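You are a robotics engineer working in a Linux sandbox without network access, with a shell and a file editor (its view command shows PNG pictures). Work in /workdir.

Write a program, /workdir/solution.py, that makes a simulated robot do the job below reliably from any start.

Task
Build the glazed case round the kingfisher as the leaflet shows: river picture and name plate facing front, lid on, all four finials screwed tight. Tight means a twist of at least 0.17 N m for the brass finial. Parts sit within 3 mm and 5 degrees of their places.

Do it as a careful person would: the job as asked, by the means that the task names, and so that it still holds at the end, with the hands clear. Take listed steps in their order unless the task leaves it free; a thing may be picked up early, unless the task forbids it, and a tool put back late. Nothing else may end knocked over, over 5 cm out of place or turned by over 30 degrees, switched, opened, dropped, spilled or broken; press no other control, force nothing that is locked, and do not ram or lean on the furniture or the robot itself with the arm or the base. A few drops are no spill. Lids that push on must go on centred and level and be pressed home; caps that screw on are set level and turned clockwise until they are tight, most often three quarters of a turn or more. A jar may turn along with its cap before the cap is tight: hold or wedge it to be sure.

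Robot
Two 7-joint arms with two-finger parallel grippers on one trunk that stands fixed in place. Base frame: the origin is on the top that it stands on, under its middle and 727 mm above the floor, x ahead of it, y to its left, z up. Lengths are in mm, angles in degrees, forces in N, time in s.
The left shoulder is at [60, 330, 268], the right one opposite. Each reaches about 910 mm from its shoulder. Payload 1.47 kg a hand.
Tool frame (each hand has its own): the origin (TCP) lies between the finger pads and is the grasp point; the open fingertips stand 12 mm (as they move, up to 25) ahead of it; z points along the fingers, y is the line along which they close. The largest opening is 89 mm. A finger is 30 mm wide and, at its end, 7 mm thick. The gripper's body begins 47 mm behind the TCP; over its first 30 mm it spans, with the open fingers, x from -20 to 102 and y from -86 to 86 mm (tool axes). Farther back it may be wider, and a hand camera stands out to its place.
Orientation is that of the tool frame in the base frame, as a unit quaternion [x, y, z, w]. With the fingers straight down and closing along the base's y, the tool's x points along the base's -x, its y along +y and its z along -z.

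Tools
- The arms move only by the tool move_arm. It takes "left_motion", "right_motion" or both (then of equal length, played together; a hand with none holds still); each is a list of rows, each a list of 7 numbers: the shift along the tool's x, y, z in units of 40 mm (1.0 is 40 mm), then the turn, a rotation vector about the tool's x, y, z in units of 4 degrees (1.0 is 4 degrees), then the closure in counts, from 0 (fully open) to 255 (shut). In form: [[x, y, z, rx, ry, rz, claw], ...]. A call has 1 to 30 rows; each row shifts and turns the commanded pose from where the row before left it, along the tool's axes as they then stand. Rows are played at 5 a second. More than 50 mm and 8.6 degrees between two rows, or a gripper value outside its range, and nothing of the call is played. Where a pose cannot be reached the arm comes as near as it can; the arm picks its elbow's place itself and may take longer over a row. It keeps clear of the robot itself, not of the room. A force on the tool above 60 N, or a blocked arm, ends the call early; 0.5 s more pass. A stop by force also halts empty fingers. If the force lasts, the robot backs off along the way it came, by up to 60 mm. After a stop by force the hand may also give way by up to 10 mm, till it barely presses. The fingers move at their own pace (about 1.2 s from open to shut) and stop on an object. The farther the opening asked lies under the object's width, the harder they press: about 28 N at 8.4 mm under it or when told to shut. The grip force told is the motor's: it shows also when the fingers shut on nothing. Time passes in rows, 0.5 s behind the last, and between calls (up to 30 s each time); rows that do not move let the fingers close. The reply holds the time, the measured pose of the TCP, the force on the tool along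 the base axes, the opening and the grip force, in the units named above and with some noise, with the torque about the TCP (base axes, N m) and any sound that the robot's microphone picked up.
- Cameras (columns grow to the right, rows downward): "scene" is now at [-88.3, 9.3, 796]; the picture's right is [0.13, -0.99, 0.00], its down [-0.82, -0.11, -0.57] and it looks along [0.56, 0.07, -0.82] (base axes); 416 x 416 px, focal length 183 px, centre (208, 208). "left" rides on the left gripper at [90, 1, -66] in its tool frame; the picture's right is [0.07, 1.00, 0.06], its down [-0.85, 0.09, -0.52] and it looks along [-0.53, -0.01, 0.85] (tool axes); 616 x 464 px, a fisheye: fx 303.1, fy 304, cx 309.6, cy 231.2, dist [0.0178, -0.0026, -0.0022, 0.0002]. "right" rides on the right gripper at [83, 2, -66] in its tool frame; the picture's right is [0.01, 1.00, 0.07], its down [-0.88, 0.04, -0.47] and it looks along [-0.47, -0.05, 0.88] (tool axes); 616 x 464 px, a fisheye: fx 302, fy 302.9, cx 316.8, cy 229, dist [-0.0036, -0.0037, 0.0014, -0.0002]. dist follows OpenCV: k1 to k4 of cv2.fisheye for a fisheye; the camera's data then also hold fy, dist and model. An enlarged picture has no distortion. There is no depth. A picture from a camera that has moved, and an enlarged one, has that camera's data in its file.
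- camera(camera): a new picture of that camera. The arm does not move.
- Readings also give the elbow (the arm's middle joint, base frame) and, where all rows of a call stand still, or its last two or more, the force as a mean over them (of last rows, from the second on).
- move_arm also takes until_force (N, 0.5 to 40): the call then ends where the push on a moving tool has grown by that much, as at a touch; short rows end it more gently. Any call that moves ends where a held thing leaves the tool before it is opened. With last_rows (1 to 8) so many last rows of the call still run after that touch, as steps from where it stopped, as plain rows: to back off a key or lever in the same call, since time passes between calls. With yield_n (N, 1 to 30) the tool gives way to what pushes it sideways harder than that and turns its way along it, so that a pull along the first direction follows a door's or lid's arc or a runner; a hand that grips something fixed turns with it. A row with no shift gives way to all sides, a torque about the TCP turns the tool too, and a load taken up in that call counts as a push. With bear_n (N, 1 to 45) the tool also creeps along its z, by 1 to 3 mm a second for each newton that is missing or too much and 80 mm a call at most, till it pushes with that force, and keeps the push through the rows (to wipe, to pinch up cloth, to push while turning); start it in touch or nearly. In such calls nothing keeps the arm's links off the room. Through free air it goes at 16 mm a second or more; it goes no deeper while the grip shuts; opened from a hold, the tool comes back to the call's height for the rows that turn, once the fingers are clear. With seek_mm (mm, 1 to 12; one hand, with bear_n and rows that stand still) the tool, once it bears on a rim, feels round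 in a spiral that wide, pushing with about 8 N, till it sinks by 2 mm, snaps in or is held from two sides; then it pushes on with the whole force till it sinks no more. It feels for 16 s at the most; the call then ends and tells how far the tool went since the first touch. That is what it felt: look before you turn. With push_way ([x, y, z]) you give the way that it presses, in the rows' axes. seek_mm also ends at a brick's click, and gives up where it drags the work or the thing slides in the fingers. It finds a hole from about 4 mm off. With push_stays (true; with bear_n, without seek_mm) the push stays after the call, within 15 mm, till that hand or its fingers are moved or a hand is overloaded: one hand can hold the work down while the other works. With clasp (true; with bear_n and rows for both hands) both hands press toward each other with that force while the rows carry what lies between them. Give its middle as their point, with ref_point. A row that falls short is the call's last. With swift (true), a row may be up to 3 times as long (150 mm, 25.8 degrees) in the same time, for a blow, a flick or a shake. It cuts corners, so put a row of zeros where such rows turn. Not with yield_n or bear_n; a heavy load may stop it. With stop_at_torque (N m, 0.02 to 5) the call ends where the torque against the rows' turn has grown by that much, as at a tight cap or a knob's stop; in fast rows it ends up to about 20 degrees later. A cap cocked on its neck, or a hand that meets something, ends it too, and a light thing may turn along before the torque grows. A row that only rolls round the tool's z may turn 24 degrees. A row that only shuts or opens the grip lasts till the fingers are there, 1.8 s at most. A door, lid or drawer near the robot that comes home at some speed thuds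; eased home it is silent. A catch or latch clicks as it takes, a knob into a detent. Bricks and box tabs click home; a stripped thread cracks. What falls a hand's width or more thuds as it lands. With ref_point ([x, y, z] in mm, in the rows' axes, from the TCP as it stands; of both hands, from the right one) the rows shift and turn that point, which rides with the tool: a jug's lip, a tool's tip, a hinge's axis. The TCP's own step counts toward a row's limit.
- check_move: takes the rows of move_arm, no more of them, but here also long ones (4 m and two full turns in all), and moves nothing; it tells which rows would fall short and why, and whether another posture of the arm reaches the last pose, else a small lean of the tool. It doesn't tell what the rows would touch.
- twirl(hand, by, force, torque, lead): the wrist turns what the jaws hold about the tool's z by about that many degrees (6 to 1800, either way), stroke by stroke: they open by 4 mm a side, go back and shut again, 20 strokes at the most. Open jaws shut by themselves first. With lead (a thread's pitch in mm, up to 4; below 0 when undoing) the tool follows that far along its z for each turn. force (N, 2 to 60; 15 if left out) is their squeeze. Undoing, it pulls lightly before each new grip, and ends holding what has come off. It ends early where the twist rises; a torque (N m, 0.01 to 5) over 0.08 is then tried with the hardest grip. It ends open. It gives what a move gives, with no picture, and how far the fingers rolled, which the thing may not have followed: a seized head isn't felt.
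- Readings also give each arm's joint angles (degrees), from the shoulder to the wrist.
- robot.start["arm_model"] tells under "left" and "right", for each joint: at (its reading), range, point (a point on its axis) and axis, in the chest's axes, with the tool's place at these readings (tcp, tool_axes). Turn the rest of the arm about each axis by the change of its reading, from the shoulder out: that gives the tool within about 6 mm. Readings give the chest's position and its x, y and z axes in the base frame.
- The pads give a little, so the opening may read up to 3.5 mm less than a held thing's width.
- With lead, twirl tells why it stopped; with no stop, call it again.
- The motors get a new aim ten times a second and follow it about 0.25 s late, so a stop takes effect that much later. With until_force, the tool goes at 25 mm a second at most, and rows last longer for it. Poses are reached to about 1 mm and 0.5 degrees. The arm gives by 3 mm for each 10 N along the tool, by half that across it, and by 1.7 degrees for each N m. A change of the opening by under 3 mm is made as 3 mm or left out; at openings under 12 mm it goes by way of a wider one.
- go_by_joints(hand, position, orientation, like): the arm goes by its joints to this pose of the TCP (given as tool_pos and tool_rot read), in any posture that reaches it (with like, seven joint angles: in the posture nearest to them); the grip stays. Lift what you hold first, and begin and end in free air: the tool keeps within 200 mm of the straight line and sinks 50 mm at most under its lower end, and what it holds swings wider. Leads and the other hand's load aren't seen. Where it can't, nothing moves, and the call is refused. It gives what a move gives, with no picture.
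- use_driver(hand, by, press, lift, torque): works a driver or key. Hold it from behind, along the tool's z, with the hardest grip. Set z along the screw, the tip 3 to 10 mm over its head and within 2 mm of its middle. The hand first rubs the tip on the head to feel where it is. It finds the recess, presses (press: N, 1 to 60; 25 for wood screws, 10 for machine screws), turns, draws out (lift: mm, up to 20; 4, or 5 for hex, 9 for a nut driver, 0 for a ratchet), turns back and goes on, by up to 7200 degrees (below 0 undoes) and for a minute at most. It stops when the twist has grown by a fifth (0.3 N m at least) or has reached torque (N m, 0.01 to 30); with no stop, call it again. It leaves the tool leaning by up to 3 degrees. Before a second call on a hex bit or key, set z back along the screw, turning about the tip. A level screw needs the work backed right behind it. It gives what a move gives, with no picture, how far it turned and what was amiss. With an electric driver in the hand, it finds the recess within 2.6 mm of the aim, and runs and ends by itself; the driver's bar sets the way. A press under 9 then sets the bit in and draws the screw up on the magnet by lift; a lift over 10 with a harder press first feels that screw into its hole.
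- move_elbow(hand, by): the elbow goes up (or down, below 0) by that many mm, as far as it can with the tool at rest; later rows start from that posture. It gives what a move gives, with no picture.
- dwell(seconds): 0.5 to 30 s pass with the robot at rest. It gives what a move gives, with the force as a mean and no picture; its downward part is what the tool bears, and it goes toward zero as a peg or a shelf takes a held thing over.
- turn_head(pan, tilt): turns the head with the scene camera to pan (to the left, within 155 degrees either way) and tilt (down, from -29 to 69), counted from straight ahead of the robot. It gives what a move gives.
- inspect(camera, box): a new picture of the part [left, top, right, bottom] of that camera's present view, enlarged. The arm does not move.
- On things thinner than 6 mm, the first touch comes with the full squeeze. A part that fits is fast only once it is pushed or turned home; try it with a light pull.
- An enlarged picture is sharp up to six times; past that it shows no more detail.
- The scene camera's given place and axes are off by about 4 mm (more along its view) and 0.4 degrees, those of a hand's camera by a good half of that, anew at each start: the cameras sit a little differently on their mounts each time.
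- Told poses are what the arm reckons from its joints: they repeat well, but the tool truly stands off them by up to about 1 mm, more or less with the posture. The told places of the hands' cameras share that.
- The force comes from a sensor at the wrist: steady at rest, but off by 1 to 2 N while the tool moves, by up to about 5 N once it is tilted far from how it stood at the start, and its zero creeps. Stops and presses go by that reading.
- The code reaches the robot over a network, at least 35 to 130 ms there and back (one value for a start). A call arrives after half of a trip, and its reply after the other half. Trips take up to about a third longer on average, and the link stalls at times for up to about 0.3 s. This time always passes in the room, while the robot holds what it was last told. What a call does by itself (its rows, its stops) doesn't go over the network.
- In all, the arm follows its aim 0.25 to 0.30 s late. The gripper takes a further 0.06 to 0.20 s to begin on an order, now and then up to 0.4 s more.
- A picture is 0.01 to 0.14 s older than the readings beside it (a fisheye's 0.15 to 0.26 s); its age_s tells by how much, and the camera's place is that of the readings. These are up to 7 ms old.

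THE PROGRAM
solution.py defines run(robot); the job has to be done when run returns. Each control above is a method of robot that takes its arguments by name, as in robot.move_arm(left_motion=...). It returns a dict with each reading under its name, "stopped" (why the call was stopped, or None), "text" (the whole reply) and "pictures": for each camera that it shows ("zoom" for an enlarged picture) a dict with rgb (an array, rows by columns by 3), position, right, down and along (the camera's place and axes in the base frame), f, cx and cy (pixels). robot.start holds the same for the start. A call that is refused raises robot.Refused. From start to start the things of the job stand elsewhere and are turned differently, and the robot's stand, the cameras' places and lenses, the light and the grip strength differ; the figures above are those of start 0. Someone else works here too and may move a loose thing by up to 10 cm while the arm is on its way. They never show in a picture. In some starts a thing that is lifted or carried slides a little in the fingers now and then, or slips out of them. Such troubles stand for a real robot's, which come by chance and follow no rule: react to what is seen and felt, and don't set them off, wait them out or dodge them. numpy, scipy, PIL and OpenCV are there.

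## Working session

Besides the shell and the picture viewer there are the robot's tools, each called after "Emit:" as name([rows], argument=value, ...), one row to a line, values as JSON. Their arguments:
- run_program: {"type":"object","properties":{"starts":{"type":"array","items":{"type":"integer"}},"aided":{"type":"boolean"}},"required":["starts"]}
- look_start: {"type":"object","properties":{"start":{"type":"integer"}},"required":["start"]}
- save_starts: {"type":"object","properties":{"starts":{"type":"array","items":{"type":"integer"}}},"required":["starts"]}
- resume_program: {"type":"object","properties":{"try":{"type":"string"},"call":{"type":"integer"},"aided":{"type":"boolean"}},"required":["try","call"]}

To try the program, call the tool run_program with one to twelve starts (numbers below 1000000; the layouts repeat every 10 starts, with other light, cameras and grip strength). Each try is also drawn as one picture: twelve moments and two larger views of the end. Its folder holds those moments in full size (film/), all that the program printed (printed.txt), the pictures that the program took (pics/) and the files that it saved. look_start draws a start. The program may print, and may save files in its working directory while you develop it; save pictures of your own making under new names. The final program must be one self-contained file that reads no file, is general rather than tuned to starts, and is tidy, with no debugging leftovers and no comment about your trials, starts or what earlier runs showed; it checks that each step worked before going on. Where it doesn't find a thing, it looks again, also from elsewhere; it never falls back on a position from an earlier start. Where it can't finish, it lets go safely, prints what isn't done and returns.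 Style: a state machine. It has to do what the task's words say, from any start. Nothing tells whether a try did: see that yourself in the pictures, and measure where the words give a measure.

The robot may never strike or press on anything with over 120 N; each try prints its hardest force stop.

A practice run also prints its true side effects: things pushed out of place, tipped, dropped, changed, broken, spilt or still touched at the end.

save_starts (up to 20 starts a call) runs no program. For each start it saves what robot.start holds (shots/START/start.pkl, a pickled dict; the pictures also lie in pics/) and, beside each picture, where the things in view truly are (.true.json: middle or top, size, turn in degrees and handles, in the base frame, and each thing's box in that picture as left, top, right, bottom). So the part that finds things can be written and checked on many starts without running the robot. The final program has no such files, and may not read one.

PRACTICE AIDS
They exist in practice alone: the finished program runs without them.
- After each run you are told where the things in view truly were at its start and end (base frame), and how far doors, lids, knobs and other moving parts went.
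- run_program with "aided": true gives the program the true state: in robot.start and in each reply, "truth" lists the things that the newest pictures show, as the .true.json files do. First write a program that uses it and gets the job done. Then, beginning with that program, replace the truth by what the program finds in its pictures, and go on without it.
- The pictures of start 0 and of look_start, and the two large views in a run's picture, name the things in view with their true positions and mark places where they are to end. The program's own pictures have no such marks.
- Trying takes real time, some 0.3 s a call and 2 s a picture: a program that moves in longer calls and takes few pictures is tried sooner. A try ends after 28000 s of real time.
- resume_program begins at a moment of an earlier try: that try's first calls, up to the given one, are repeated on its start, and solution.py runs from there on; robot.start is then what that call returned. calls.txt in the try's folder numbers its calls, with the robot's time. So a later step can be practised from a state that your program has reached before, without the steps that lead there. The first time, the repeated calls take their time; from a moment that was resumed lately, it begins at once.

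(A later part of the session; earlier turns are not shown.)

```bash
cd /workdir && cat src/g_job.py
```

```text
# ---------------------------------------------------------------------------------- the job

class Job:
    """A state machine: each state is a method that does one step, checks it and returns the next state."""

    SETBACKS = 5        # allowed for each part
    SURVEYS = 30        # allowed in all

    def __init__(self, robot):
        self.readings = dict(robot.start)
        self.arms = [Arm(robot, side, self.readings) for side in ("left", "right")]
        self.arms[1].other, self.arms[0].other = self.arms
        self.bench = self.plan = None
        self.guesses = self.guess_plinth()
        self.surveys = 0
        self.setbacks = collections.Counter()
        self.trouble = None
        self.blocked = []

    def run(self):
        state = self.wake
        while state:
            try:
                state = state()
            except (Setback, ValueError, cv2.error) as setback:
                print(f"{state.__name__}: {setback}")
                built = sum(part.seat is not None for part in self.bench.parts) if self.bench else -1
                self.setbacks[built] += 1
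                self.trouble = setback
                state = self.recover if self.setbacks[built] <= self.SETBACKS else self.give_up

    # ------------------------------------------------------------------------------ states

    def wake(self):
        """Get both hands up and out of the way."""
        for arm in self.arms:
            arm.rise(TRANSIT + 30)
            arm.park()
        return self.survey if self.bench else self.find_plinth

    def find_plinth(self):
        """Look at the plinth from all sides, which tells its place and size and each camera's errors."""
        rough, results = next(self.guesses, None), []
        if rough is None:
            return self.give_up
        scale = USUAL_SCALE
        for arm in self.arms:
            shape = plinth_shape(scale)
            poses = [tool for count, distance in ((3, 265), (4, 420))
                     for tool in arm.orbit(apply(rough, 70 * UP), count, (0, 22, 42), distance, 230)]
            views = arm.tour(poses, apply(rough, shape.corners))
            result = measure_plinth(views, rough, scale)
            if result is None:
                raise Setback("the plinth is not where the scene camera saw it")
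            arm.correction, rough, scale = arm.correction @ result[0], *result[1:]
            beside = np.array(list(itertools.product((-145, -130, 130, 145), range(-60, 100, 10), [0])))
            felt = [view.tints(apply(rough, beside * scale), [(shape, rough)]) for view in views]
            arm.grey = arm.grey + np.median(np.vstack(felt), axis=0)
            results.append((rough[:3, 3], rough[:3, 0], scale))
        position, axis, scale = (np.mean(values, axis=0) for values in zip(*results))
        for arm, result in zip(self.arms, results):
            arm.bias = position - result[0]
            arm.aim = shifted(arm.aim, arm.bias)
        self.bench = Bench(pose(position, heading_of(axis)), scale)
        return self.survey

    def survey(self):
        """Find all loose parts: at first as laid out, later from new places and also fallen or on the case."""
        bench, reliefs = self.bench, {}
        if self.surveys == self.SURVEYS:
            return self.give_up
        earlier, self.surveys = self.surveys, self.surveys + 1
        slant, distance = ((22, 370), (27, 400), (14, 440))[earlier % 3]
        rounds = [(self.arms[0], bench.trays[0], LOW_DECK), (self.arms[1], bench.trays[2], LOW_DECK)]
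        if earlier:
            rounds.append((self.arms[earlier % 2], bench.trays[1], bench.deck))
        for arm, tray, deck in rounds:
            orbit = apply(tray, 40 * UP), 4, [slant], distance, bench.floor + 240
            arm = arm if len(arm.orbit(*orbit)) == 4 else arm.other
            views = arm.tour(arm.orbit(*orbit), apply(tray, box(170, 170, 0, 90)), fine=True)
            if not views:
                raise Setback("the tray cannot be looked at")
            if tray is bench.trays[1]:
                bench.follow_case(views)
            reliefs[Relief(views, tray, 220)] = (0, deck) if earlier else ()
        bench.review(reliefs)
        bench.discover(reliefs)
        return self.choose

    def choose(self):
        """Plan the leaflet's next step."""
        bench = self.bench
        for kind in bench.kinds:
            for seat in bench.free_seats(kind):
                if not bench.loose(kind):
                    raise Setback(f"no {kind.name} is to be seen")
                self.plan = Planner(bench, self.arms, kind, seat, self.blocked).plan()
                self.plan.part.place = self.plan.home
                return self.approach
        return self.finish

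    def approach(self):
        """Bring the open hand over the part, and see on the way that the part is still there."""
        plan, bench = self.plan, self.bench
        arm, part, kind = plan.arm, plan.part, plan.part.kind
        arm.other.park()
        arm.grip(plan.opening)
        arm.swing(arm.raised(self.poised_tool(), bench.floor + TRANSIT))
        for near in (False, True):
            view = arm.look(apply(part.place, kind.shape.corners), 15)
            part.place, support = bench.examine([view], kind, part.place, part, 0.4)
            if support < FOUND or near and np.isnan(support):
                raise Setback(f"the {kind.name} is not where it was")
            tool = self.poised_tool()
            if arm.glide(arm.raised(tool, tool[2, 3]), touch=10 if tilt_of(part.place) > UPRIGHT else None):
                raise Blocked(f"the hand met something over the {kind.name}")
        plan.home = part.place
        return self.pick

    def pick(self):
        """Lower the hand by touch and shut it. Round a lying part the fingertips may come down on the tray."""
        plan = self.plan
        arm, part, kind = plan.arm, plan.part, plan.part.kind
        tool = part.place @ plan.grasp @ plan.canted
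        if arm.glide(tool, touch=6):
            if not plan.rescue or arm.tool[2, 3] > tool[2, 3] + 10:
                raise Setback(f"the hand met something on its way to the {kind.name}")
            arm.glide(at_height(arm.aim, arm.tool[2, 3] + fingertip(plan.width) - fingertip(plan.opening) + 0.7))
        arm.trim(tool)
        self.clutch(plan)
        on_rod = kind.thread and not plan.rescue and length((part.place - self.bench.case @ plan.seat)[:2, 3]) < 3
        return self.screw if on_rod else self.lift

    def lift(self):
        """Ease the part out of its holder, and carry it low toward the case if all that is on the tray is known.

        A pane that the fingers cannot span goes straight up instead, since it is lost once it lies flat.
        """
        plan, bench = self.plan, self.bench
        arm, kind = plan.arm, plan.part.kind
        arm.glide(shifted(arm.aim, 25 * (plan.home[:3, 2] if tilt_of(plan.home) < UPRIGHT else UP)), speed=40)
        too_wide = kind.sheet and 2 * kind.shape.high[0] > WIDEST
        if not (plan.rescue or too_wide or any(map(bench.missing, bench.kinds))):
            with contextlib.suppress(Blocked):
                for tool in low_way(bench, plan):
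                    arm.glide(tool)
        return self.onward()

    def lay_aside(self):
        """Lay a part that was hemmed in where the hands have room round it."""
        self.put_down(self.plan.aside)
        self.bench.parts.remove(self.plan.part)
        self.plan = None
        return self.wake

    def present(self):
        """Show the front of a flat part that was picked up lying to the other hand, to see which way up it is."""
        plan, bench = self.plan, self.bench
        arm, part, kind = plan.arm, plan.part, plan.part.kind
        looks = [pose(kind.shape.middle, 0, spin, -90) @ pose(pitch=slant) @ pose((-30, 0, -170))
                 for spin in range(0, 360, 90) for slant in (0, 40)]
        shows = [(cost, place, look) for look in looks for cost, place in meetings(bench, arm, plan.grasp, look)]
        for _, place, look in cheapest(shows, 3):
            with contextlib.suppress(Blocked):
                self.hold_up(place)
                arm.other.swing(place @ look)
                break
        self.feel_part()
        views = [owner.look(apply(part.place, kind.shape.corners), 25) for owner in self.arms]
        self.gauge(views, 1.5)
        turn = inverse(part.place) @ right_way(views, kind, part.place, ())[0]
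        plan.home, plan.grasp = plan.home @ turn, inverse(turn) @ plan.grasp
        planner = Planner(bench, self.arms, kind, plan.relay.seat, self.blocked)
        for _, self.plan in cheapest(planner.relays([(0, plan)]), 1):
            return self.hand_over
        raise Blocked(f"the other hand cannot take the {kind.name} over")

    def hand_over(self):
        """Pass a part that was picked up lying to the other hand, which takes it the right way up."""
        giver, taker, part = self.plan, self.plan.relay, self.plan.part
        corners = part.kind.shape.corners
        self.hold_up(taker.home)
        taker.arm.grip(taker.opening)
        taker.arm.swing(taker.home @ taker.grasp @ pose(-STAND_OFF * UP))
        for distance, doubt in ((50, 1.0), (35, 0.4)):
            self.feel_part()
            self.gauge([arm.look(apply(part.place, corners), 12) for arm in self.arms], doubt)
            taker.arm.glide(part.place @ taker.grasp @ pose(-distance * UP), touch=6)
        if taker.arm.glide(part.place @ taker.grasp, touch=6):
            raise Setback(f"the second hand met something on its way to the {part.kind.name}")
        self.clutch(taker)
        giver.arm.grip(giver.opening)
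        upright = pose((*giver.home[:2, 3], self.bench.floor - corners[:, 2].min()),
                       heading_of((self.bench.case @ taker.seat)[:, 0]))
        self.plan = replace(taker, home=upright)
        giver.arm.glide(giver.arm.aim @ pose(-STAND_OFF * UP))
        giver.arm.park()
        return self.carry

    def carry(self):
        """Take the part over its seat, and bring the other hand's camera beside it."""
        plan, bench = self.plan, self.bench
        arm, part = plan.arm, plan.part
        self.bring_over(bench.case @ plan.seat)
        watch = plan_watch(arm.other, part, at_height(part.place, bench.floor + 225)[:3, 3], self.seated_tool(0))
        if watch is not None:
            with contextlib.suppress(Blocked):
                arm.other.swing(watch)
        return self.align

    def align(self):
        """Measure how the part sits in the hand, and hold it right over its seat."""
        plan, kind = self.plan, self.plan.part.kind
        self.feel_part()
        self.gauge(self.look_on(), 1.0)
        if clearance(self.seated_tool(0), plan.width, self.bench.obstacles(but=plan.part)) < 0:
            raise Blocked(f"the {kind.name} sits so askew that the hand has no room at its seat")
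        plan.arm.glide(self.seated_tool(kind.entry + 22))
        self.feel_part()
        self.gauge(self.look_on(), 0.4)
        if plan.arm.glide(self.seated_tool(kind.entry + 4), touch=6):
            raise Setback(f"the {kind.name} met something over its seat")
        return self.insert

    def insert(self):
        """Lower the part by touch; where it meets a rim, try again a little to the side."""
        arm, kind = self.plan.arm, self.plan.part.kind
        for x, y in ((0, 0), (1, 0), (-1, 0), (0, 1.2), (0, -1.2), (2, 0), (-2, 0)):
            side = arm.aim[:3, :2] @ (x, y) * (1, 1, 0)
            above = shifted(self.seated_tool(kind.entry + 4), side)
            arm.glide(above)
            arm.trim(above)
            inside = max(kind.entry - 14, kind.thread - 3)
            arm.glide(at_height(arm.aim, self.seated_tool(inside)[2, 3]), speed=12, touch=4)
            if self.height() < kind.entry - min(0.45 * (kind.entry - kind.thread), 7):
                return self.screw if kind.thread else self.press
            arm.rise(above[2, 3])
        raise Setback(f"the {kind.name} does not find its way in")

    def press(self):
        """Push the part home; if the hand stops short, see whether the part has slid ahead of it."""
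        arm, kind = self.plan.arm, self.plan.part.kind
        for force in (6, 14):
            if self.height() > 0.8:
                arm.glide(at_height(arm.aim, self.seated_tool(-3)[2, 3]), touch=force)
            if self.height() < 1.5:
                return self.release
            self.feel_part()
            self.gauge(self.look_on(), 1.0)
        if self.height() > 2:
            raise Setback(f"the {kind.name} sticks {self.height():.0f} mm over its seat")
        return self.release

    def screw(self):
        """Turn the finial till it is tight; if it jams while it is still high, turn it back and begin anew."""
        plan, arm = self.plan, self.plan.arm
        grasp, plan.width = plan.part.kind.grasps[0]
        upright = pose(yaw=heading_of(plan.grasp[:, 1]) + 90) @ grasp
        if length(turn_between(plan.grasp, upright)) > 1.5 or length((plan.grasp - upright)[:3, 3]) > 1.5:
            height, plan.grasp = self.height(), upright
            arm.grip(plan.opening)
            arm.glide(self.seated_tool(height), speed=30)
            arm.trim(self.seated_tool(height))
        for _ in range(8):
            if arm.twirl(720):
                if self.height() < 3:
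                    return self.release
                arm.twirl(-400)
        raise Setback("the finial does not get tight")

    def release(self):
        """Let go and draw the hand straight up."""
        plan = self.plan
        plan.arm.grip(plan.opening)
        plan.part.place = self.bench.case @ plan.seat
        plan.arm.glide(shifted(plan.arm.aim, 20 * UP), speed=50)
        plan.arm.rise(self.bench.floor + TRANSIT)
        return self.verify

    def verify(self):
        """See that the part sits where it belongs."""
        plan, bench = self.plan, self.bench
        part, kind = plan.part, plan.part.kind
        views = self.look_on()
        near, far = (refine(views, kind.shape, bench.case @ plan.seat, np.multiply(reach / 10, (3, 3, 6, 2, 2, 4)),
                            reach, bench.solids(part), kind.slack) for reach in (1.9, 5))
        part.place, support = far if far[1] > near[1] + 0.05 else near
        if support < 0.8 * FOUND or not bench.sits(part, plan.seat):
            raise Setback(f"the {kind.name} does not sit in its place")
        part.seat = plan.seat
        return self.choose

    def finish(self):
        for arm in self.arms:
            arm.park()
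        print("The case is built and all four finials are tight.")

    def recover(self):
        """Back off; go on with the part if it is still in the hand, else look for it anew."""
        plan = self.plan
        if plan is None:
            return self.wake
        arm = plan.arm
        self.part_hands()
        if arm.aim[2, 3] < self.bench.floor + TRANSIT - 20:
            arm.glide(shifted(arm.aim, 20 * UP), speed=40)
        if isinstance(self.trouble, Blocked):
            at_seat = arm.holding and not plan.rescue
            self.blocked.append((arm, self.seated_tool(0) if at_seat else plan.home @ plan.grasp @ plan.canted))
            if arm.holding:
                self.put_down(plan.home)
        if arm.holding:
            return self.onward()
        if plan.part.seat is None:
            self.bench.parts.remove(plan.part)
        self.plan = None
        return self.wake

    def give_up(self):
        """Put back what a hand holds, get clear and tell what is left to do."""
        with contextlib.suppress(Setback):
            if self.plan:
                self.part_hands()
                if self.plan.arm.holding:
                    self.put_down(self.plan.home)
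        with contextlib.suppress(Setback):
            self.wake()
        kinds = self.bench.kinds if self.bench else ()
        left = [f"{kind.name} x {len(self.bench.free_seats(kind))}" for kind in kinds if self.bench.free_seats(kind)]
        print("Not done:", ", ".join(left) or "the plinth was not found")

    # ------------------------------------------------------------------------------ helpers

    def guess_plinth(self):
        """Poses where the scene camera sees something like the plinth, turning the head when they run out."""
        arm = self.arms[0]
        for pan in (0, 35, -35):
            arm.call("turn_head", pan=pan, tilt=55)
            arm.call("inspect", camera="scene", box=[133, 133, 283, 283])
            picture = self.readings["pictures"]["zoom"]
            view = View(picture, camera_pose(picture))
            middle = view.eye - view.camera[:3, 2] * view.eye[2] / view.camera[2, 2]
            yield from Relief([view], pose(middle), 350, 3).search(plinth_shape(USUAL_SCALE), pose(), 360, 2)

    def onward(self):
        """The state that takes the part in hand further."""
        if self.plan.relay:
            return self.present if self.plan.part.kind.flat else self.hand_over
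        return self.lay_aside if self.plan.rescue else self.carry

    def poised_tool(self):
        """The tool pose a little over the part from which the hand goes straight in for it."""
        plan, part = self.plan, self.plan.part
        tool = part.place @ plan.grasp @ plan.canted
        rise = apply(part.place, part.kind.shape.corners)[:, 2].max() + 40 - tool[2, 3]
        return shifted(tool, way_out(tool) * rise / way_out(tool)[2])

    def seated_tool(self, height):
        """The tool pose that holds the part so high over its seat."""
        return shifted(self.bench.case @ self.plan.seat @ self.plan.grasp, height * UP)

    def height(self):
        """How high over its seat the part in hand is."""
        return self.plan.arm.tool[2, 3] - self.seated_tool(0)[2, 3]

    def look_on(self):
        """Views of the part and the case from both hands, made to agree on the case."""
        bench, arm, part = self.bench, self.plan.arm, self.plan.part
        corners = apply(part.place, part.kind.shape.corners)
        scene = np.r_[corners, apply(bench.case, bench.plinth.corners)]
        views = [arm.look(scene), arm.other.look(scene), arm.other.look(corners, 20)]
        bench.follow_case(views)
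        return views

    def clutch(self, plan):
        """Shut the fingers, and check by their opening that they have the part."""
        arm = plan.arm
        arm.grip(0)
        if not plan.width - 4 < arm.width < (plan.opening - 2 if plan.cant else plan.width + 3) or not arm.holding:
            arm.grip(plan.opening)
            raise Setback(f"the fingers missed the {plan.part.kind.name}")
        if plan.relay:
            plan.grasp = inverse(plan.part.place) @ arm.tool @ inverse(plan.canted)

    def feel_part(self):
        """Check that the part is still in the hand, and reckon where it is."""
        plan = self.plan
        if not plan.arm.holding:
            raise Setback(f"the {plan.part.kind.name} slipped out of the fingers")
        plan.part.place = plan.arm.tool @ inverse(plan.grasp)

    def gauge(self, views, doubt):
        """Measure where the part sits in the hand; it may have slid down, or tipped about the line between the pads."""
        plan, part, kind = self.plan, self.plan.part, self.plan.part.kind
        pads, screens = plan.arm.tool @ pose(15 * UP), self.bench.solids(part)

        def fit(slide, tip, size):
            spread = np.array([4 * size, 0.8, 4 * size, *kind.wobble]) * (1, 1, 1, 1, size, 1)
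            guess = shifted(pads, -slide * UP) @ pose(pitch=tip) @ inverse(pads) @ part.place
            place, support = refine(views, kind.shape, guess, spread, 10 * size, screens, kind.slack, pads)
            return 0.02 * (slide > 0) + 0.1 * (tip != 0) - np.nan_to_num(support), place

        fits = [fit(0, 0, doubt)] + [fit(slide, 0, 0.7) for slide in range(6, 31, 6)]
        if all(-cost < SURE for cost, _ in fits):
            fits += [fit(slide, tip, 0.9) for slide in (0, 7) for tip in range(-54, 55, 9) if tip]
        cost, place = cheapest(fits)[0]
        if -cost < FOUND:
            raise Setback(f"the {kind.name} cannot be made out in the hand")
        part.place, plan.grasp = place, inverse(place) @ plan.arm.tool

    def part_hands(self):
        """If the hands are close together, draw back the one that does not carry the part."""
        arm = self.plan.arm.other
        if length((arm.aim - arm.other.aim)[:3, 3]) < STAND_OFF + 40:
            arm.grip(opening_for(arm.width))
            arm.glide(arm.aim @ pose(-STAND_OFF * UP))

    def hold_up(self, place):
        """Lift the part in hand and bring it into that pose in free air."""
        plan = self.plan
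        plan.arm.other.park()
        plan.arm.rise(self.bench.floor + TRANSIT + 50)
        plan.arm.swing(place @ plan.grasp, apply(inverse(plan.grasp), plan.part.kind.shape.corners))

    def bring_over(self, place):
        """Lift the part in hand and carry it over that place."""
        plan = self.plan
        arm, part = plan.arm, plan.part
        target = lifted(self.bench, arm, part.kind, place, plan.grasp)
        arm.rise(target[2, 3])
        arm.swing(target, apply(inverse(plan.grasp), part.kind.shape.corners))
        part.place = arm.tool @ inverse(plan.grasp)

    def put_down(self, place):
        """Set the part in hand down at that place, by touch, and let go."""
        plan, arm = self.plan, self.plan.arm
        arm.other.park()
        self.bring_over(place)
        arm.glide(shifted(place @ plan.grasp, 60 * UP))
        arm.glide(shifted(place @ plan.grasp, -2 * UP), touch=4)
        arm.grip(plan.opening)


def run(robot):
    Job(robot).run()
```

```bash
cd /workdir && cat src/d_bench.py; cat dev/hook.py dev/rec.py
```

```text
# ---------------------------------------------------------------------------------- the bench

FOUND = 0.38    # the least support of a part in a place where it is expected
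SURE = 0.54     # the same, anywhere else
MAST = Shape([lathe((52, 0), (52, 45)), box(62, 24, 45, 110), lathe((20, 110), (20, 300))])     # of the robot's head
EASEL = Shape([np.r_[box(240, 100, -8, 0, (200, 335)), box(240, 15, 0, 230, (200, 420))]], clear=True)  # of the leaflet


@dataclass(eq=False)
class Part:
    kind: Kind
    place: np.ndarray
    seat: np.ndarray = None     # its pose in the case's frame, once it is built in


def face_points(shape, face, eye):
    """Points of a shape's upper body, or of its front, back or top if that faces the eye."""
    if face == "body":
        points = shape.skin[shape.skin[:, 2] > 0.6 * shape.high[2]]
        return 0.7 * points + 0.3 * points.mean(0)
    _, side, top = normal = {"front": (0, -1, 0), "back": (0, 1, 0), "top": (0, 0, 1)}[face]
    heights = [1] if top else np.linspace(0.6, 0.85, 4)
    points = np.array(list(itertools.product(np.linspace(-0.8, 0.8, 25), [side], heights))) * shape.high
    return points if unit(eye - shape.middle) @ normal > 0.15 else points[:0]


def tint_miss(views, kind, place, screens):
    """How far the colours at that place are from those of the kind; strong ones may differ more."""
    misses = []
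    for view, (face, known) in itertools.product(views, kind.tints.items()):
        points = apply(place, face_points(kind.shape, face, apply(inverse(place), view.eye)))
        tints = np.vstack([known, view.tints(points, screens)])
        tints /= 1 + 2 * length(tints)[:, None]
        if len(tints) > 10:
            misses.append(np.quantile(length(tints[1:] - tints[0]), 0.3))
    return np.mean(misses) if misses else 0.0


def front_mark(view, kind, place, screens):
    """How plainly the front shows the right way up, from -1 to 1: letters high up, or a sky lighter than the river."""
    shape, heights = kind.shape, (0.68, 0.72, 0.76) if kind.lettered else (0.2, 0.8)
    points = apply(place, [[shape.high * (x, -1, z) for x in np.linspace(-0.7, 0.7, 60)] for z in heights])
    facing = -unit(apply(inverse(place), view.eye) - shape.middle)[1]
    shown = np.all([view.shows(row, screens) for row in points], axis=0)
    if facing < 0.2 or shown.sum() < 20:
        return 0.0
    levels = sample(view.image, view.project(points[:, shown])).mean(2) + 0.01
    line = levels.mean(0)
    ripple = np.abs(line[4:] - 2 * line[2:-2] + line[:-4]) / (1.6 * view.grain)
    return facing * np.log2(np.clip(np.median(ripple if kind.lettered else (levels[1] / levels[0]) ** 3), 0.5, 2))


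def right_way(views, kind, place, screens):
    """Of the poses with the same outline, that in which the front and the colours agree best; and how well they do."""
    sided = "back" in kind.tints
    ways = [place @ kind.turned(*turn) for turn in itertools.product((0, 180) if sided else [0], repeat=2)]
    marks = [0.2 * min(sum(front_mark(view, kind, way, screens) for view in views if sided), 1.5)
             - 3 * max(tint_miss(views, kind, way, screens) - 0.07, 0) - 0.1 * (tilt_of(way) > 165) * sided
             for way in ways]
    return ways[np.argmax(marks)], max(marks)


def peg_up(views, kind, place):
    """The pose turned about the body's middle till the peg is where the views show its colour, if they do."""
    middle = 0.42 * UP * kind.shape.high
    ways = [pose(apply(place, middle), yaw, tilt) @ pose(-middle)
            for tilt in range(100, 181, 5) for yaw in range(0, 360, 10)]
    pegs = np.array([apply(way, 0.6 * UP * kind.shape.low) for way in ways])
    misses = np.mean([np.minimum(length(view.colours(pegs) - kind.peg), 0.3) for view in views], axis=0)
    return ways[misses.argmin()] if misses.min() < 0.14 else place


def measure_plinth(views, rough, scale):
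    """From views of one camera round the plinth: the camera's correction, the plinth's pose and its scale."""
    guesses = Relief(views, rough, 170, 2).search(plinth_shape(scale), pose(), 360, 1) if views else ()
    if not guesses:
        return None
    fits = [(*refine(views, plinth_shape(size), guesses[0], (5, 5, 10, 0.1, 0.1, 2), 10, slack=1.5), size)
            for size in scale * np.linspace(0.92, 1.08, 7)]
    case, _, scale = max(fits, key=lambda fit: fit[1])
    for _ in range(2):
        result = calibrate(views, plinth_shape(scale), case)
        if result is None:
            return None
        correction, case, scale = *result[:2], scale * result[2]
    return correction, case, scale


def way_out(tool):
    """The steepest direction in which the fingers slide off a thing between them."""
    return unit(UP - tool[:3, 1] * tool[2, 1])


def clearance(tool, opening, obstacles):
    """How near the hand comes to the obstacles on its way down to that pose, up to 20 mm."""
    hand = hand_shape(round(opening))
    points = obstacles[length(obstacles[:, :2] - apply(tool, -80 * UP)[:2]) < 170]
    points = np.vstack([points - way_out(tool) * lift for lift in (0, 25, 50)])
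    points = points[points[:, 2] > apply(tool, hand.corners)[:, 2].min() - 1.5]
    return hand.gap(apply(inverse(tool), points)).min(initial=20.0)


class Bench:
    """What is known of the case and of the parts round it."""

    def __init__(self, case, scale):
        self.case, self.scale = case, scale
        self.plinth, self.kinds = plinth_shape(scale), part_kinds(scale)
        self.parts, self.stands = [], [(MAST, pose()), (EASEL, case)]
        self.trays = sorted((case @ pose((x * scale, 40 * scale, 0)) for x in (280, 0, -280)), key=lambda at: -at[1, 3])

    @property
    def floor(self):
        return self.case[2, 3]

    @property
    def deck(self):
        """The height of the case's top face."""
        closed = any(part.kind.name == "lid" and part.seat is not None for part in self.parts)
        return self.scale * (LID_TOP if closed else SAND)

    def loose(self, kind=None):
        return [part for part in self.parts if part.seat is None and kind in (None, part.kind)]

    def missing(self, kind):
        return len(kind.seats) - sum(part.kind is kind for part in self.parts)

    def free_seats(self, kind):
        taken = [part.seat[:3, 3] for part in self.parts if part.kind is kind and part.seat is not None]
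        return [seat for seat in kind.seats if all(length(seat[:3, 3] - other) > 1 for other in taken)]

    def solids(self, but=None):
        parts = [(part.kind.shape, part.place) for part in self.parts if part is not but]
        return [(self.plinth, self.case)] + parts + self.stands

    def obstacles(self, but=None):
        points = np.vstack([apply(place, shape.skin) for shape, place in self.solids(but)])
        return points[np.unique((points / 4).round(), axis=0, return_index=True)[1]]

    def follow_case(self, views):
        """See where the case stands now, and shift each camera's views so that they agree on it."""
        screens = self.solids()[1:]
        case, support = refine(views, self.plinth, self.case, (3, 3, 0.3, 0.05, 0.05, 1.5), 5, screens)
        if not support > SURE:
            guesses = [self.case] + Relief(views, self.case, 240, 2).search(self.plinth, pose(), 360, 4)
            fits = [refine(views, self.plinth, guess, (10, 10, 0.3, 0.05, 0.05, 5), 14, screens)
                    for guess in guesses if length(turn_between(guess, self.case)) < 60]
            case, support = max([(case, support)] + fits, key=lambda fit: np.nan_to_num(fit[1]))
        if not support > FOUND:
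            raise Setback("the case is not where it stood")
        case = pose((*case[:2, 3], self.floor), heading_of(case[:, 0]))
        for part in self.parts:
            if part.seat is not None:
                part.place = case @ inverse(self.case) @ part.place
        self.case = case
        for group in [list(group) for _, group in itertools.groupby(views, lambda view: view.source)]:
            seen, support = refine(group, self.plinth, case, (0.6, 0.6, 0.6, 0.12, 0.12, 0.12), 1.9, screens)
            for view in group if support > FOUND else ():
                view.move(case @ inverse(seen))

    def examine(self, views, kind, place, but=None, doubt=1.0):
        """Fit a loose part near that place; returns its pose and its support."""
        pivot = pose(apply(place, kind.shape.middle), heading_of(place[:, 0]))
        spread = np.multiply(doubt, (4, 12, 12, 12))
        if tilt_of(place) < UPRIGHT and abs(place[2, 3] - self.floor - kind.rest) < 3:
            pivot = at_height(pivot, apply(place, kind.shape.corners)[:, 2].max())
            spread = 1, 5 if kind.flat else 1, 1, 6
        return refine(views, kind.shape, place, (5, 5, *np.multiply(doubt, spread)), 8, self.solids(but),
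                      kind.slack + 0.15, pivot)

    def recognise(self, views, kind, guess):
        """The pose of a part near the guess, and a score for its outline, letters and colours."""
        (place, support), screens = self.examine(views, kind, guess), self.solids()
        if not support > FOUND:
            return place, 0.0
        place, support = self.examine(views, kind, peg_up(views, kind, place) if kind.peg else place, doubt=0.6)
        shown = np.mean([view.shows(apply(place, kind.shape.skin[::5]), screens) for view in views])
        place, mark = right_way(views, kind, place, screens)
        return place, support * min(0.4 + shown, 1) + mark - 0.1 * (kind.sheet and tilt_of(place) > UPRIGHT)

    def taken(self, kind, place):
        """Whether a part at that place would be stuck in a known thing, or share its top edge with one."""
        top = np.linspace((-1, 0, 0.98), (1, 0, 0.98), 9) * kind.shape.high
        probes = [(kind.shape.skin[::5], 3)] + [(top, 0.5)] * kind.sheet
        return any((shape.gap(apply(inverse(other) @ place, points)) < gap).mean() > (0.4 if kind.sheet else 0.6)
                   for shape, other in self.solids() if shape is not kind.stand for points, gap in probes)

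    def review(self, reliefs):
        """Forget the parts that are no longer where they were."""
        for part in list(self.parts):
            relief = min(reliefs, key=lambda relief: length((relief.middle - part.place)[:2, 3]))
            if part.seat is None:
                part.place, support = self.examine(relief.views, part.kind, part.place, part, 0.5)
                gone = not support > SURE + 0.1
            else:
                gone = self.examine(relief.views, part.kind, part.place, part, 0.3)[1] < FOUND + 0.1
            if gone:
                self.parts.remove(part)

    def guesses(self, relief, kind, decks):
        """Where the relief may show a part of that kind: on the tray, on decks of such heights, or in a seat.

        A finial on its side has few level edges, so it is also tried wherever one may stand upright.
        """
        spots = []
        for posture in kind.postures(decks):
            guesses = relief.search(kind.shape, posture, 360 if tilt_of(posture) else kind.symmetry, 20)
            free = (guess for guess in guesses if not self.taken(kind, guess))
            free = list(itertools.islice(free, self.missing(kind) + 4))
            spots = spots or [(*guess[:2, 3], self.floor) for guess in free]
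            yield from free
            if tilt_of(posture) and kind.thread:
                yield from (pose(spot, yaw) @ posture for spot in spots for yaw in range(0, 360, 45))
        if kind.sheet and decks:
            free = (guess for guess in relief.sheets(kind.shape) if not self.taken(kind, guess))
            yield from (min(guess, guess @ kind.turned(0, 180), key=tilt_of) for guess in itertools.islice(free, 8))
        if relief.middle is self.trays[1]:
            yield from (shifted(self.case @ seat, UP * kind.thread / 2) for seat in self.free_seats(kind))

    def discover(self, reliefs):
        """Add the missing parts, the largest ones first. reliefs maps each relief to the heights of its decks."""
        for kind in sorted(filter(self.missing, self.kinds), key=lambda kind: -kind.shape.solids[0].area):
            fits = [self.recognise(relief.views, kind, guess)
                    for relief, decks in reliefs.items() for guess in self.guesses(relief, kind, decks)]
            for place, score in sorted(fits, key=lambda fit: -fit[1]):
                if score > SURE and self.missing(kind) and not self.taken(kind, place):
                    self.add(Part(kind, place))

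    def add(self, part):
        kind = part.kind
        foot = pose((*part.place[:2, 3], self.floor), heading_of(self.trays[0][:, 0]))
        stands = [place for shape, place in self.stands if shape is kind.stand]
        if kind.stand and len(stands) < len(kind.seats) and all(length((foot - at)[:2, 3]) > 25 for at in stands):
            self.stands.append((kind.stand, foot))
        if not kind.thread:
            part.seat = next((seat for seat in self.free_seats(kind) if self.sits(part, seat)), None)
        self.parts.append(part)

    def sits(self, part, seat):
        """Whether the part lies within 3 mm and 5 degrees of that seat."""
        kind, seen = part.kind, inverse(self.case @ seat) @ part.place
        turn = (heading_of(seen[:, 0]) + kind.symmetry / 2) % kind.symmetry - kind.symmetry / 2
        middle = UP * kind.shape.middle
        return length(apply(seen, middle) - middle) < 3 and np.hypot(tilt_of(seen), turn * (kind.symmetry > ROUND)) < 5



# ======== development harness
import pickle,time,traceback,builtins
np.set_printoptions(precision=1,suppress=True,linewidth=200)
class H: job=None; views=[]; fits=[]; t0=time.time(); calls=0; state=''; f=None; snaps=[]; truth={}
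def log(*a):
    builtins.print(*a,file=H.f,flush=True)
def print(*a): builtins.print(*a); log('!!',*a)
def sname(sh):
    b=H.job.bench
    if sh is MAST: return 'mast'
    if sh is EASEL: return 'easel'
    if b:
        if sh is b.plinth: return 'plinth'
        for k in b.kinds:
            if sh is k.shape: return k.name
            if sh is k.stand: return 'stand '+k.name
    return getattr(sh,'hand',None)
_hs=hand_shape
def hand_shape(o):
    s=_hs(o); s.hand=o; return s
_call=Arm.call
def call(self,control,**kw):
    H.calls+=1
    try: r=_call(self,control,**kw)
    finally:
        if control in('move_arm','twirl') or (control=='go_by_joints' and self.readings.get('stopped')):
            b=H.job.bench; T=self.tool; p=T[:3,3] if b is None else apply(inverse(b.case),T[:3,3])
            t=self.readings['text']; extra=' | '.join(l for l in t.split('\n') if l.startswith(('stopped','fingers rolled','sound','heard','note','twirl')))
            log('    #%d %s %s P'%(H.calls,self.side[0],control[:4]),p,'F',self.read('ft_force'),'w',self.width,kw.get('until_force',''),extra.replace('the force on the tool changed by as much as was asked; the commanded pose now lies on the row\'s line, as far along as the tool got','touch')[:260])
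        T=self.readings.get('truth')
        for t in (T['things'] if isinstance(T,dict) else T) or []:
            k=(t['name'],tuple(np.round(t['centre'])),t.get('tilt'))
            if k not in H.truth: H.truth[k]=(H.calls,t)
    return r
Arm.call=call
_look=Arm.look
_vi=View.__init__
def vi(self,picture,*a): H.pic=picture; _vi(self,picture,*a)
View.__init__=vi
def look(self,*a,**k):
    v=_look(self,*a,**k); p=H.pic; v.id=len(H.views)
    H.views.append(dict(jpg=cv2.imencode('.jpg',np.clip(np.round(p['rgb']),0,255).astype(np.uint8)[...,::-1],[1,96,cv2.IMWRITE_JPEG_SAMPLING_FACTOR,cv2.IMWRITE_JPEG_SAMPLING_FACTOR_444])[1],f=p['f'],cx=p['cx'],cy=p['cy'],camera=v.camera,grey=v.grey,source=v.source,screens=[(sname(s),P) for s,P in v.screens],call=H.calls,state=H.state,truth=self.readings.get('truth')))
    return v
Arm.look=look
_refine=refine
def refine(views,shape,place,spread,reach,screens=(),slack=.2,pivot=None):
    Q,q=_refine(views,shape,place,spread,reach,screens,slack,pivot); n=sname(shape)
    if H.mute: return Q,q
    return note(views,shape,place,spread,reach,screens,slack,pivot,Q,q)
H.mute=False
_gauge=Job.gauge
def gauge(self,views,doubt):
    p=self.plan; k=p.part.kind; P=p.part.place; H.mute=True
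    try: _gauge(self,views,doubt)
    finally:
        H.mute=False; S=self.bench.solids(p.part)
        note(views,k.shape,P,np.array([4*doubt,.8,4*doubt,*k.wobble])*(1,1,1,1,doubt,1),10*doubt,S,k.slack,p.arm.tool@pose(15*UP),p.part.place,_refine(views,k.shape,p.part.place,[.001]*6,1.9,S,k.slack)[1])
Job.gauge=gauge
def note(views,shape,place,spread,reach,screens,slack,pivot,Q,q):
    n=sname(shape)
    if n and H.state not in('survey','find_plinth'):
        H.fits.append(dict(views=[(v.id,v.camera) for v in views],name=n,place=place,spread=spread,reach=reach,screens=[(sname(s),P) for s,P in screens],slack=slack,pivot=pivot,Q=Q,q=q,state=H.state))
        F=pose(apply(place,shape.middle),heading_of(H.job.bench.case[:,0])) if pivot is None else pivot; D=inverse(F)@Q@inverse(place)@F
        log('  fit%d %s v%s q %.2f'%(len(H.fits)-1,n,[v.id for v in views],q),D[:3,3],turn_between(pose(),D))
    return Q,q
def wrap(name):
    f=getattr(Job,name)
    def g(self):
        H.state=name; p=self.plan
        log('%s %s #%d t %.0f real %.0f'%(name.upper(),p.part.kind.name if p and name!='choose' else '',H.calls,self.readings['time'],time.time()-H.t0))
        if self.bench and name in('choose','recover','screw','insert'):
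            b=self.bench; H.snaps.append(dict(state=name,call=H.calls,case=b.case,scale=b.scale,trays=b.trays,parts=[(q.kind.name,q.place,q.seat) for q in b.parts],stands=[(sname(s),P) for s,P in b.stands],
                arms=[(a.bias,a.correction,a.grey,a.aim,a.opening) for a in self.arms],plan=p and p.part in b.parts and (p.arm.side,b.parts.index(p.part),p.grasp,p.width,p.home,p.seat)))
        if name=='screw' and not SCREW: p.seat=shifted(p.seat,UP*p.part.kind.thread*.999); p.part.kind.seats[[length((s-p.seat)[:2,3])<1 for s in p.part.kind.seats].index(True)]=p.seat; return self.release
        r=f(self); p=self.plan
        if name=='find_plinth' and self.bench: log('  scale %.4f'%self.bench.scale,self.bench.case[:3,3],[a.bias for a in self.arms],[np.round(a.grey,2).tolist() for a in self.arms])
        if name=='survey': log('  ',[(q.kind.name[:3],*np.round(apply(inverse(self.bench.case),q.place[:3,3])).astype(int).tolist(),round(tilt_of(q.place))) for q in self.bench.loose()])
        if name=='choose' and r==self.approach and p.aside is not None: log('  plan',p.arm.side,p.part.kind.name,'lean 999 room 0 0 ASIDE')
        elif name=='choose' and r==self.approach: log('  plan',p.arm.side,p.part.kind.name,'lean %.0f'%(180-tilt_of(p.grasp)),'room %.1f %.1f'%tuple(max(0,clearance(P@q.grasp,q.opening,self.bench.obstacles(p.part))) for P,q in((p.home,p),(self.bench.case@(p.relay or p).seat,p.relay or p))),(p.relay or p).seat[:3,3],'RELAY' if p.relay else '')
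        if r in(self.release,self.screw) and name!='screw': log('  height %.1f'%self.height())
        return r
    g.__name__=name; setattr(Job,name,g)
for n in 'wake find_plinth survey choose approach pick lift lay_aside present hand_over carry align insert press screw release verify finish recover give_up'.split(): wrap(n)
def run(robot):
    H.f=open('log.txt','w'); H.views=[];H.fits=[];H.snaps=[];H.truth={};H.calls=0;H.t0=time.time()
    try:
        H.job=Job(robot); H.job.run()
    except Exception: print(traceback.format_exc()[-900:])
    finally:
        pickle.dump(dict(views=H.views,fits=H.fits,snaps=H.snaps,truth=list(H.truth.values()),scale=H.job.bench and H.job.bench.scale,start={k:v for k,v in robot.start.items()}),open('rec.pkl','wb'))
        print('sim %.0f real %.0f'%(H.job.readings['time'],time.time()-H.t0))
exec(open('dev/lib.py').read())
import re
class Rec:
    def __init__(self,name):
        self.dir=glob.glob(f'runs/{name}*')[0]; self.__dict__.update(pickle.load(open(glob.glob(f'runs/{name}*/rec.pkl')[0],'rb')))
        self.K={k.name:k for k in part_kinds(self.scale or .95)}; self.plinth=plinth_shape(self.scale or .95)
    def shape(self,n): return hand_shape(n) if not isinstance(n,str) else MAST if n=='mast' else EASEL if n=='easel' else self.plinth if n=='plinth' else self.K[n[6:]].stand if n.startswith('stand') else self.K[n].shape
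    def scr(self,S): return [(self.shape(n),P) for n,P in S]
    def view(self,i,camera=None):
        r=self.views[i]; v=View(dict(r,rgb=cv2.imdecode(r['jpg'],1)[...,::-1]),r['camera'],self.scr(r['screens']),r['grey'],r['source']); v.id=i
        if camera is not None: v.move(camera@inverse(v.camera))
        return v
    def args(self,i):
        f=self.fits[i]; return dict(views=[self.view(*a) for a in f['views']],shape=self.shape(f['name']),place=f['place'],spread=f['spread'],reach=f['reach'],screens=self.scr(f['screens']),slack=f['slack'],pivot=f['pivot'])
    def ov(self,i,crop=True,size=450,Q=None):
        a=self.args(i); return [overlay(v,[(a['shape'],self.fits[i]['Q'] if Q is None else Q)],a['screens'],crop,size) for v in a['views']]
    def job(self,k):
        S=self.snaps[k]; J=Job(type('R',(),dict(start=self.start))); B=J.bench=Bench(S['case'],S['scale']); B.kinds=list(self.K.values()); B.plinth=self.plinth; B.trays=S['trays']
        B.parts=[Part(self.K[n],P,s) for n,P,s in S['parts']]; B.stands=self.scr(S['stands'])
        for a,x in zip(J.arms,S['arms']): a.bias,a.correction,a.grey,a.aim,a.opening=x
        if S['plan']: side,i,*m=S["plan"]; J.plan=Plan(J.arms[side=="right"],B.parts[i],*m)
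        return J
NAMES={'kingfisher name plate':'name plate','river pebble':'pebble','reed tuft':'reed tuft','kingfisher':'kingfisher','grooved pillar':'pillar','painted backdrop':'backdrop','wide pane':'wide pane','narrow pane':'narrow pane','case lid':'lid','brass finial':'finial'}
def runs(*pats): return [os.path.basename(os.path.dirname(f)) for p in pats for f in sorted(glob.glob(f'runs/{p}*/rec.pkl'))]
def bench_of(R):
    t=[t for c,t in R.truth if t['name']=='case plinth'][0]
    m=re.search(r'scale \S+ \[(.*?)\]',open(R.dir+'/log.txt').read())
    return Bench(pose([float(x) for x in m[1].split()],t['yaw']),R.scale)
def things(R,ids):
    T={(t['name'],tuple(t['centre'])):t for i in ids for t in R.views[i]['truth'] or []}; out=[]
    for t in T.values():
        if t['name'] in NAMES and all(length(np.subtract(t['centre'],u['centre']))>6 for u in out): out.append(dict(t,kind=NAMES[t['name']]))
    return out
def ids_of(R,state): return [i for i,v in enumerate(R.views) if v['state']==state]
```

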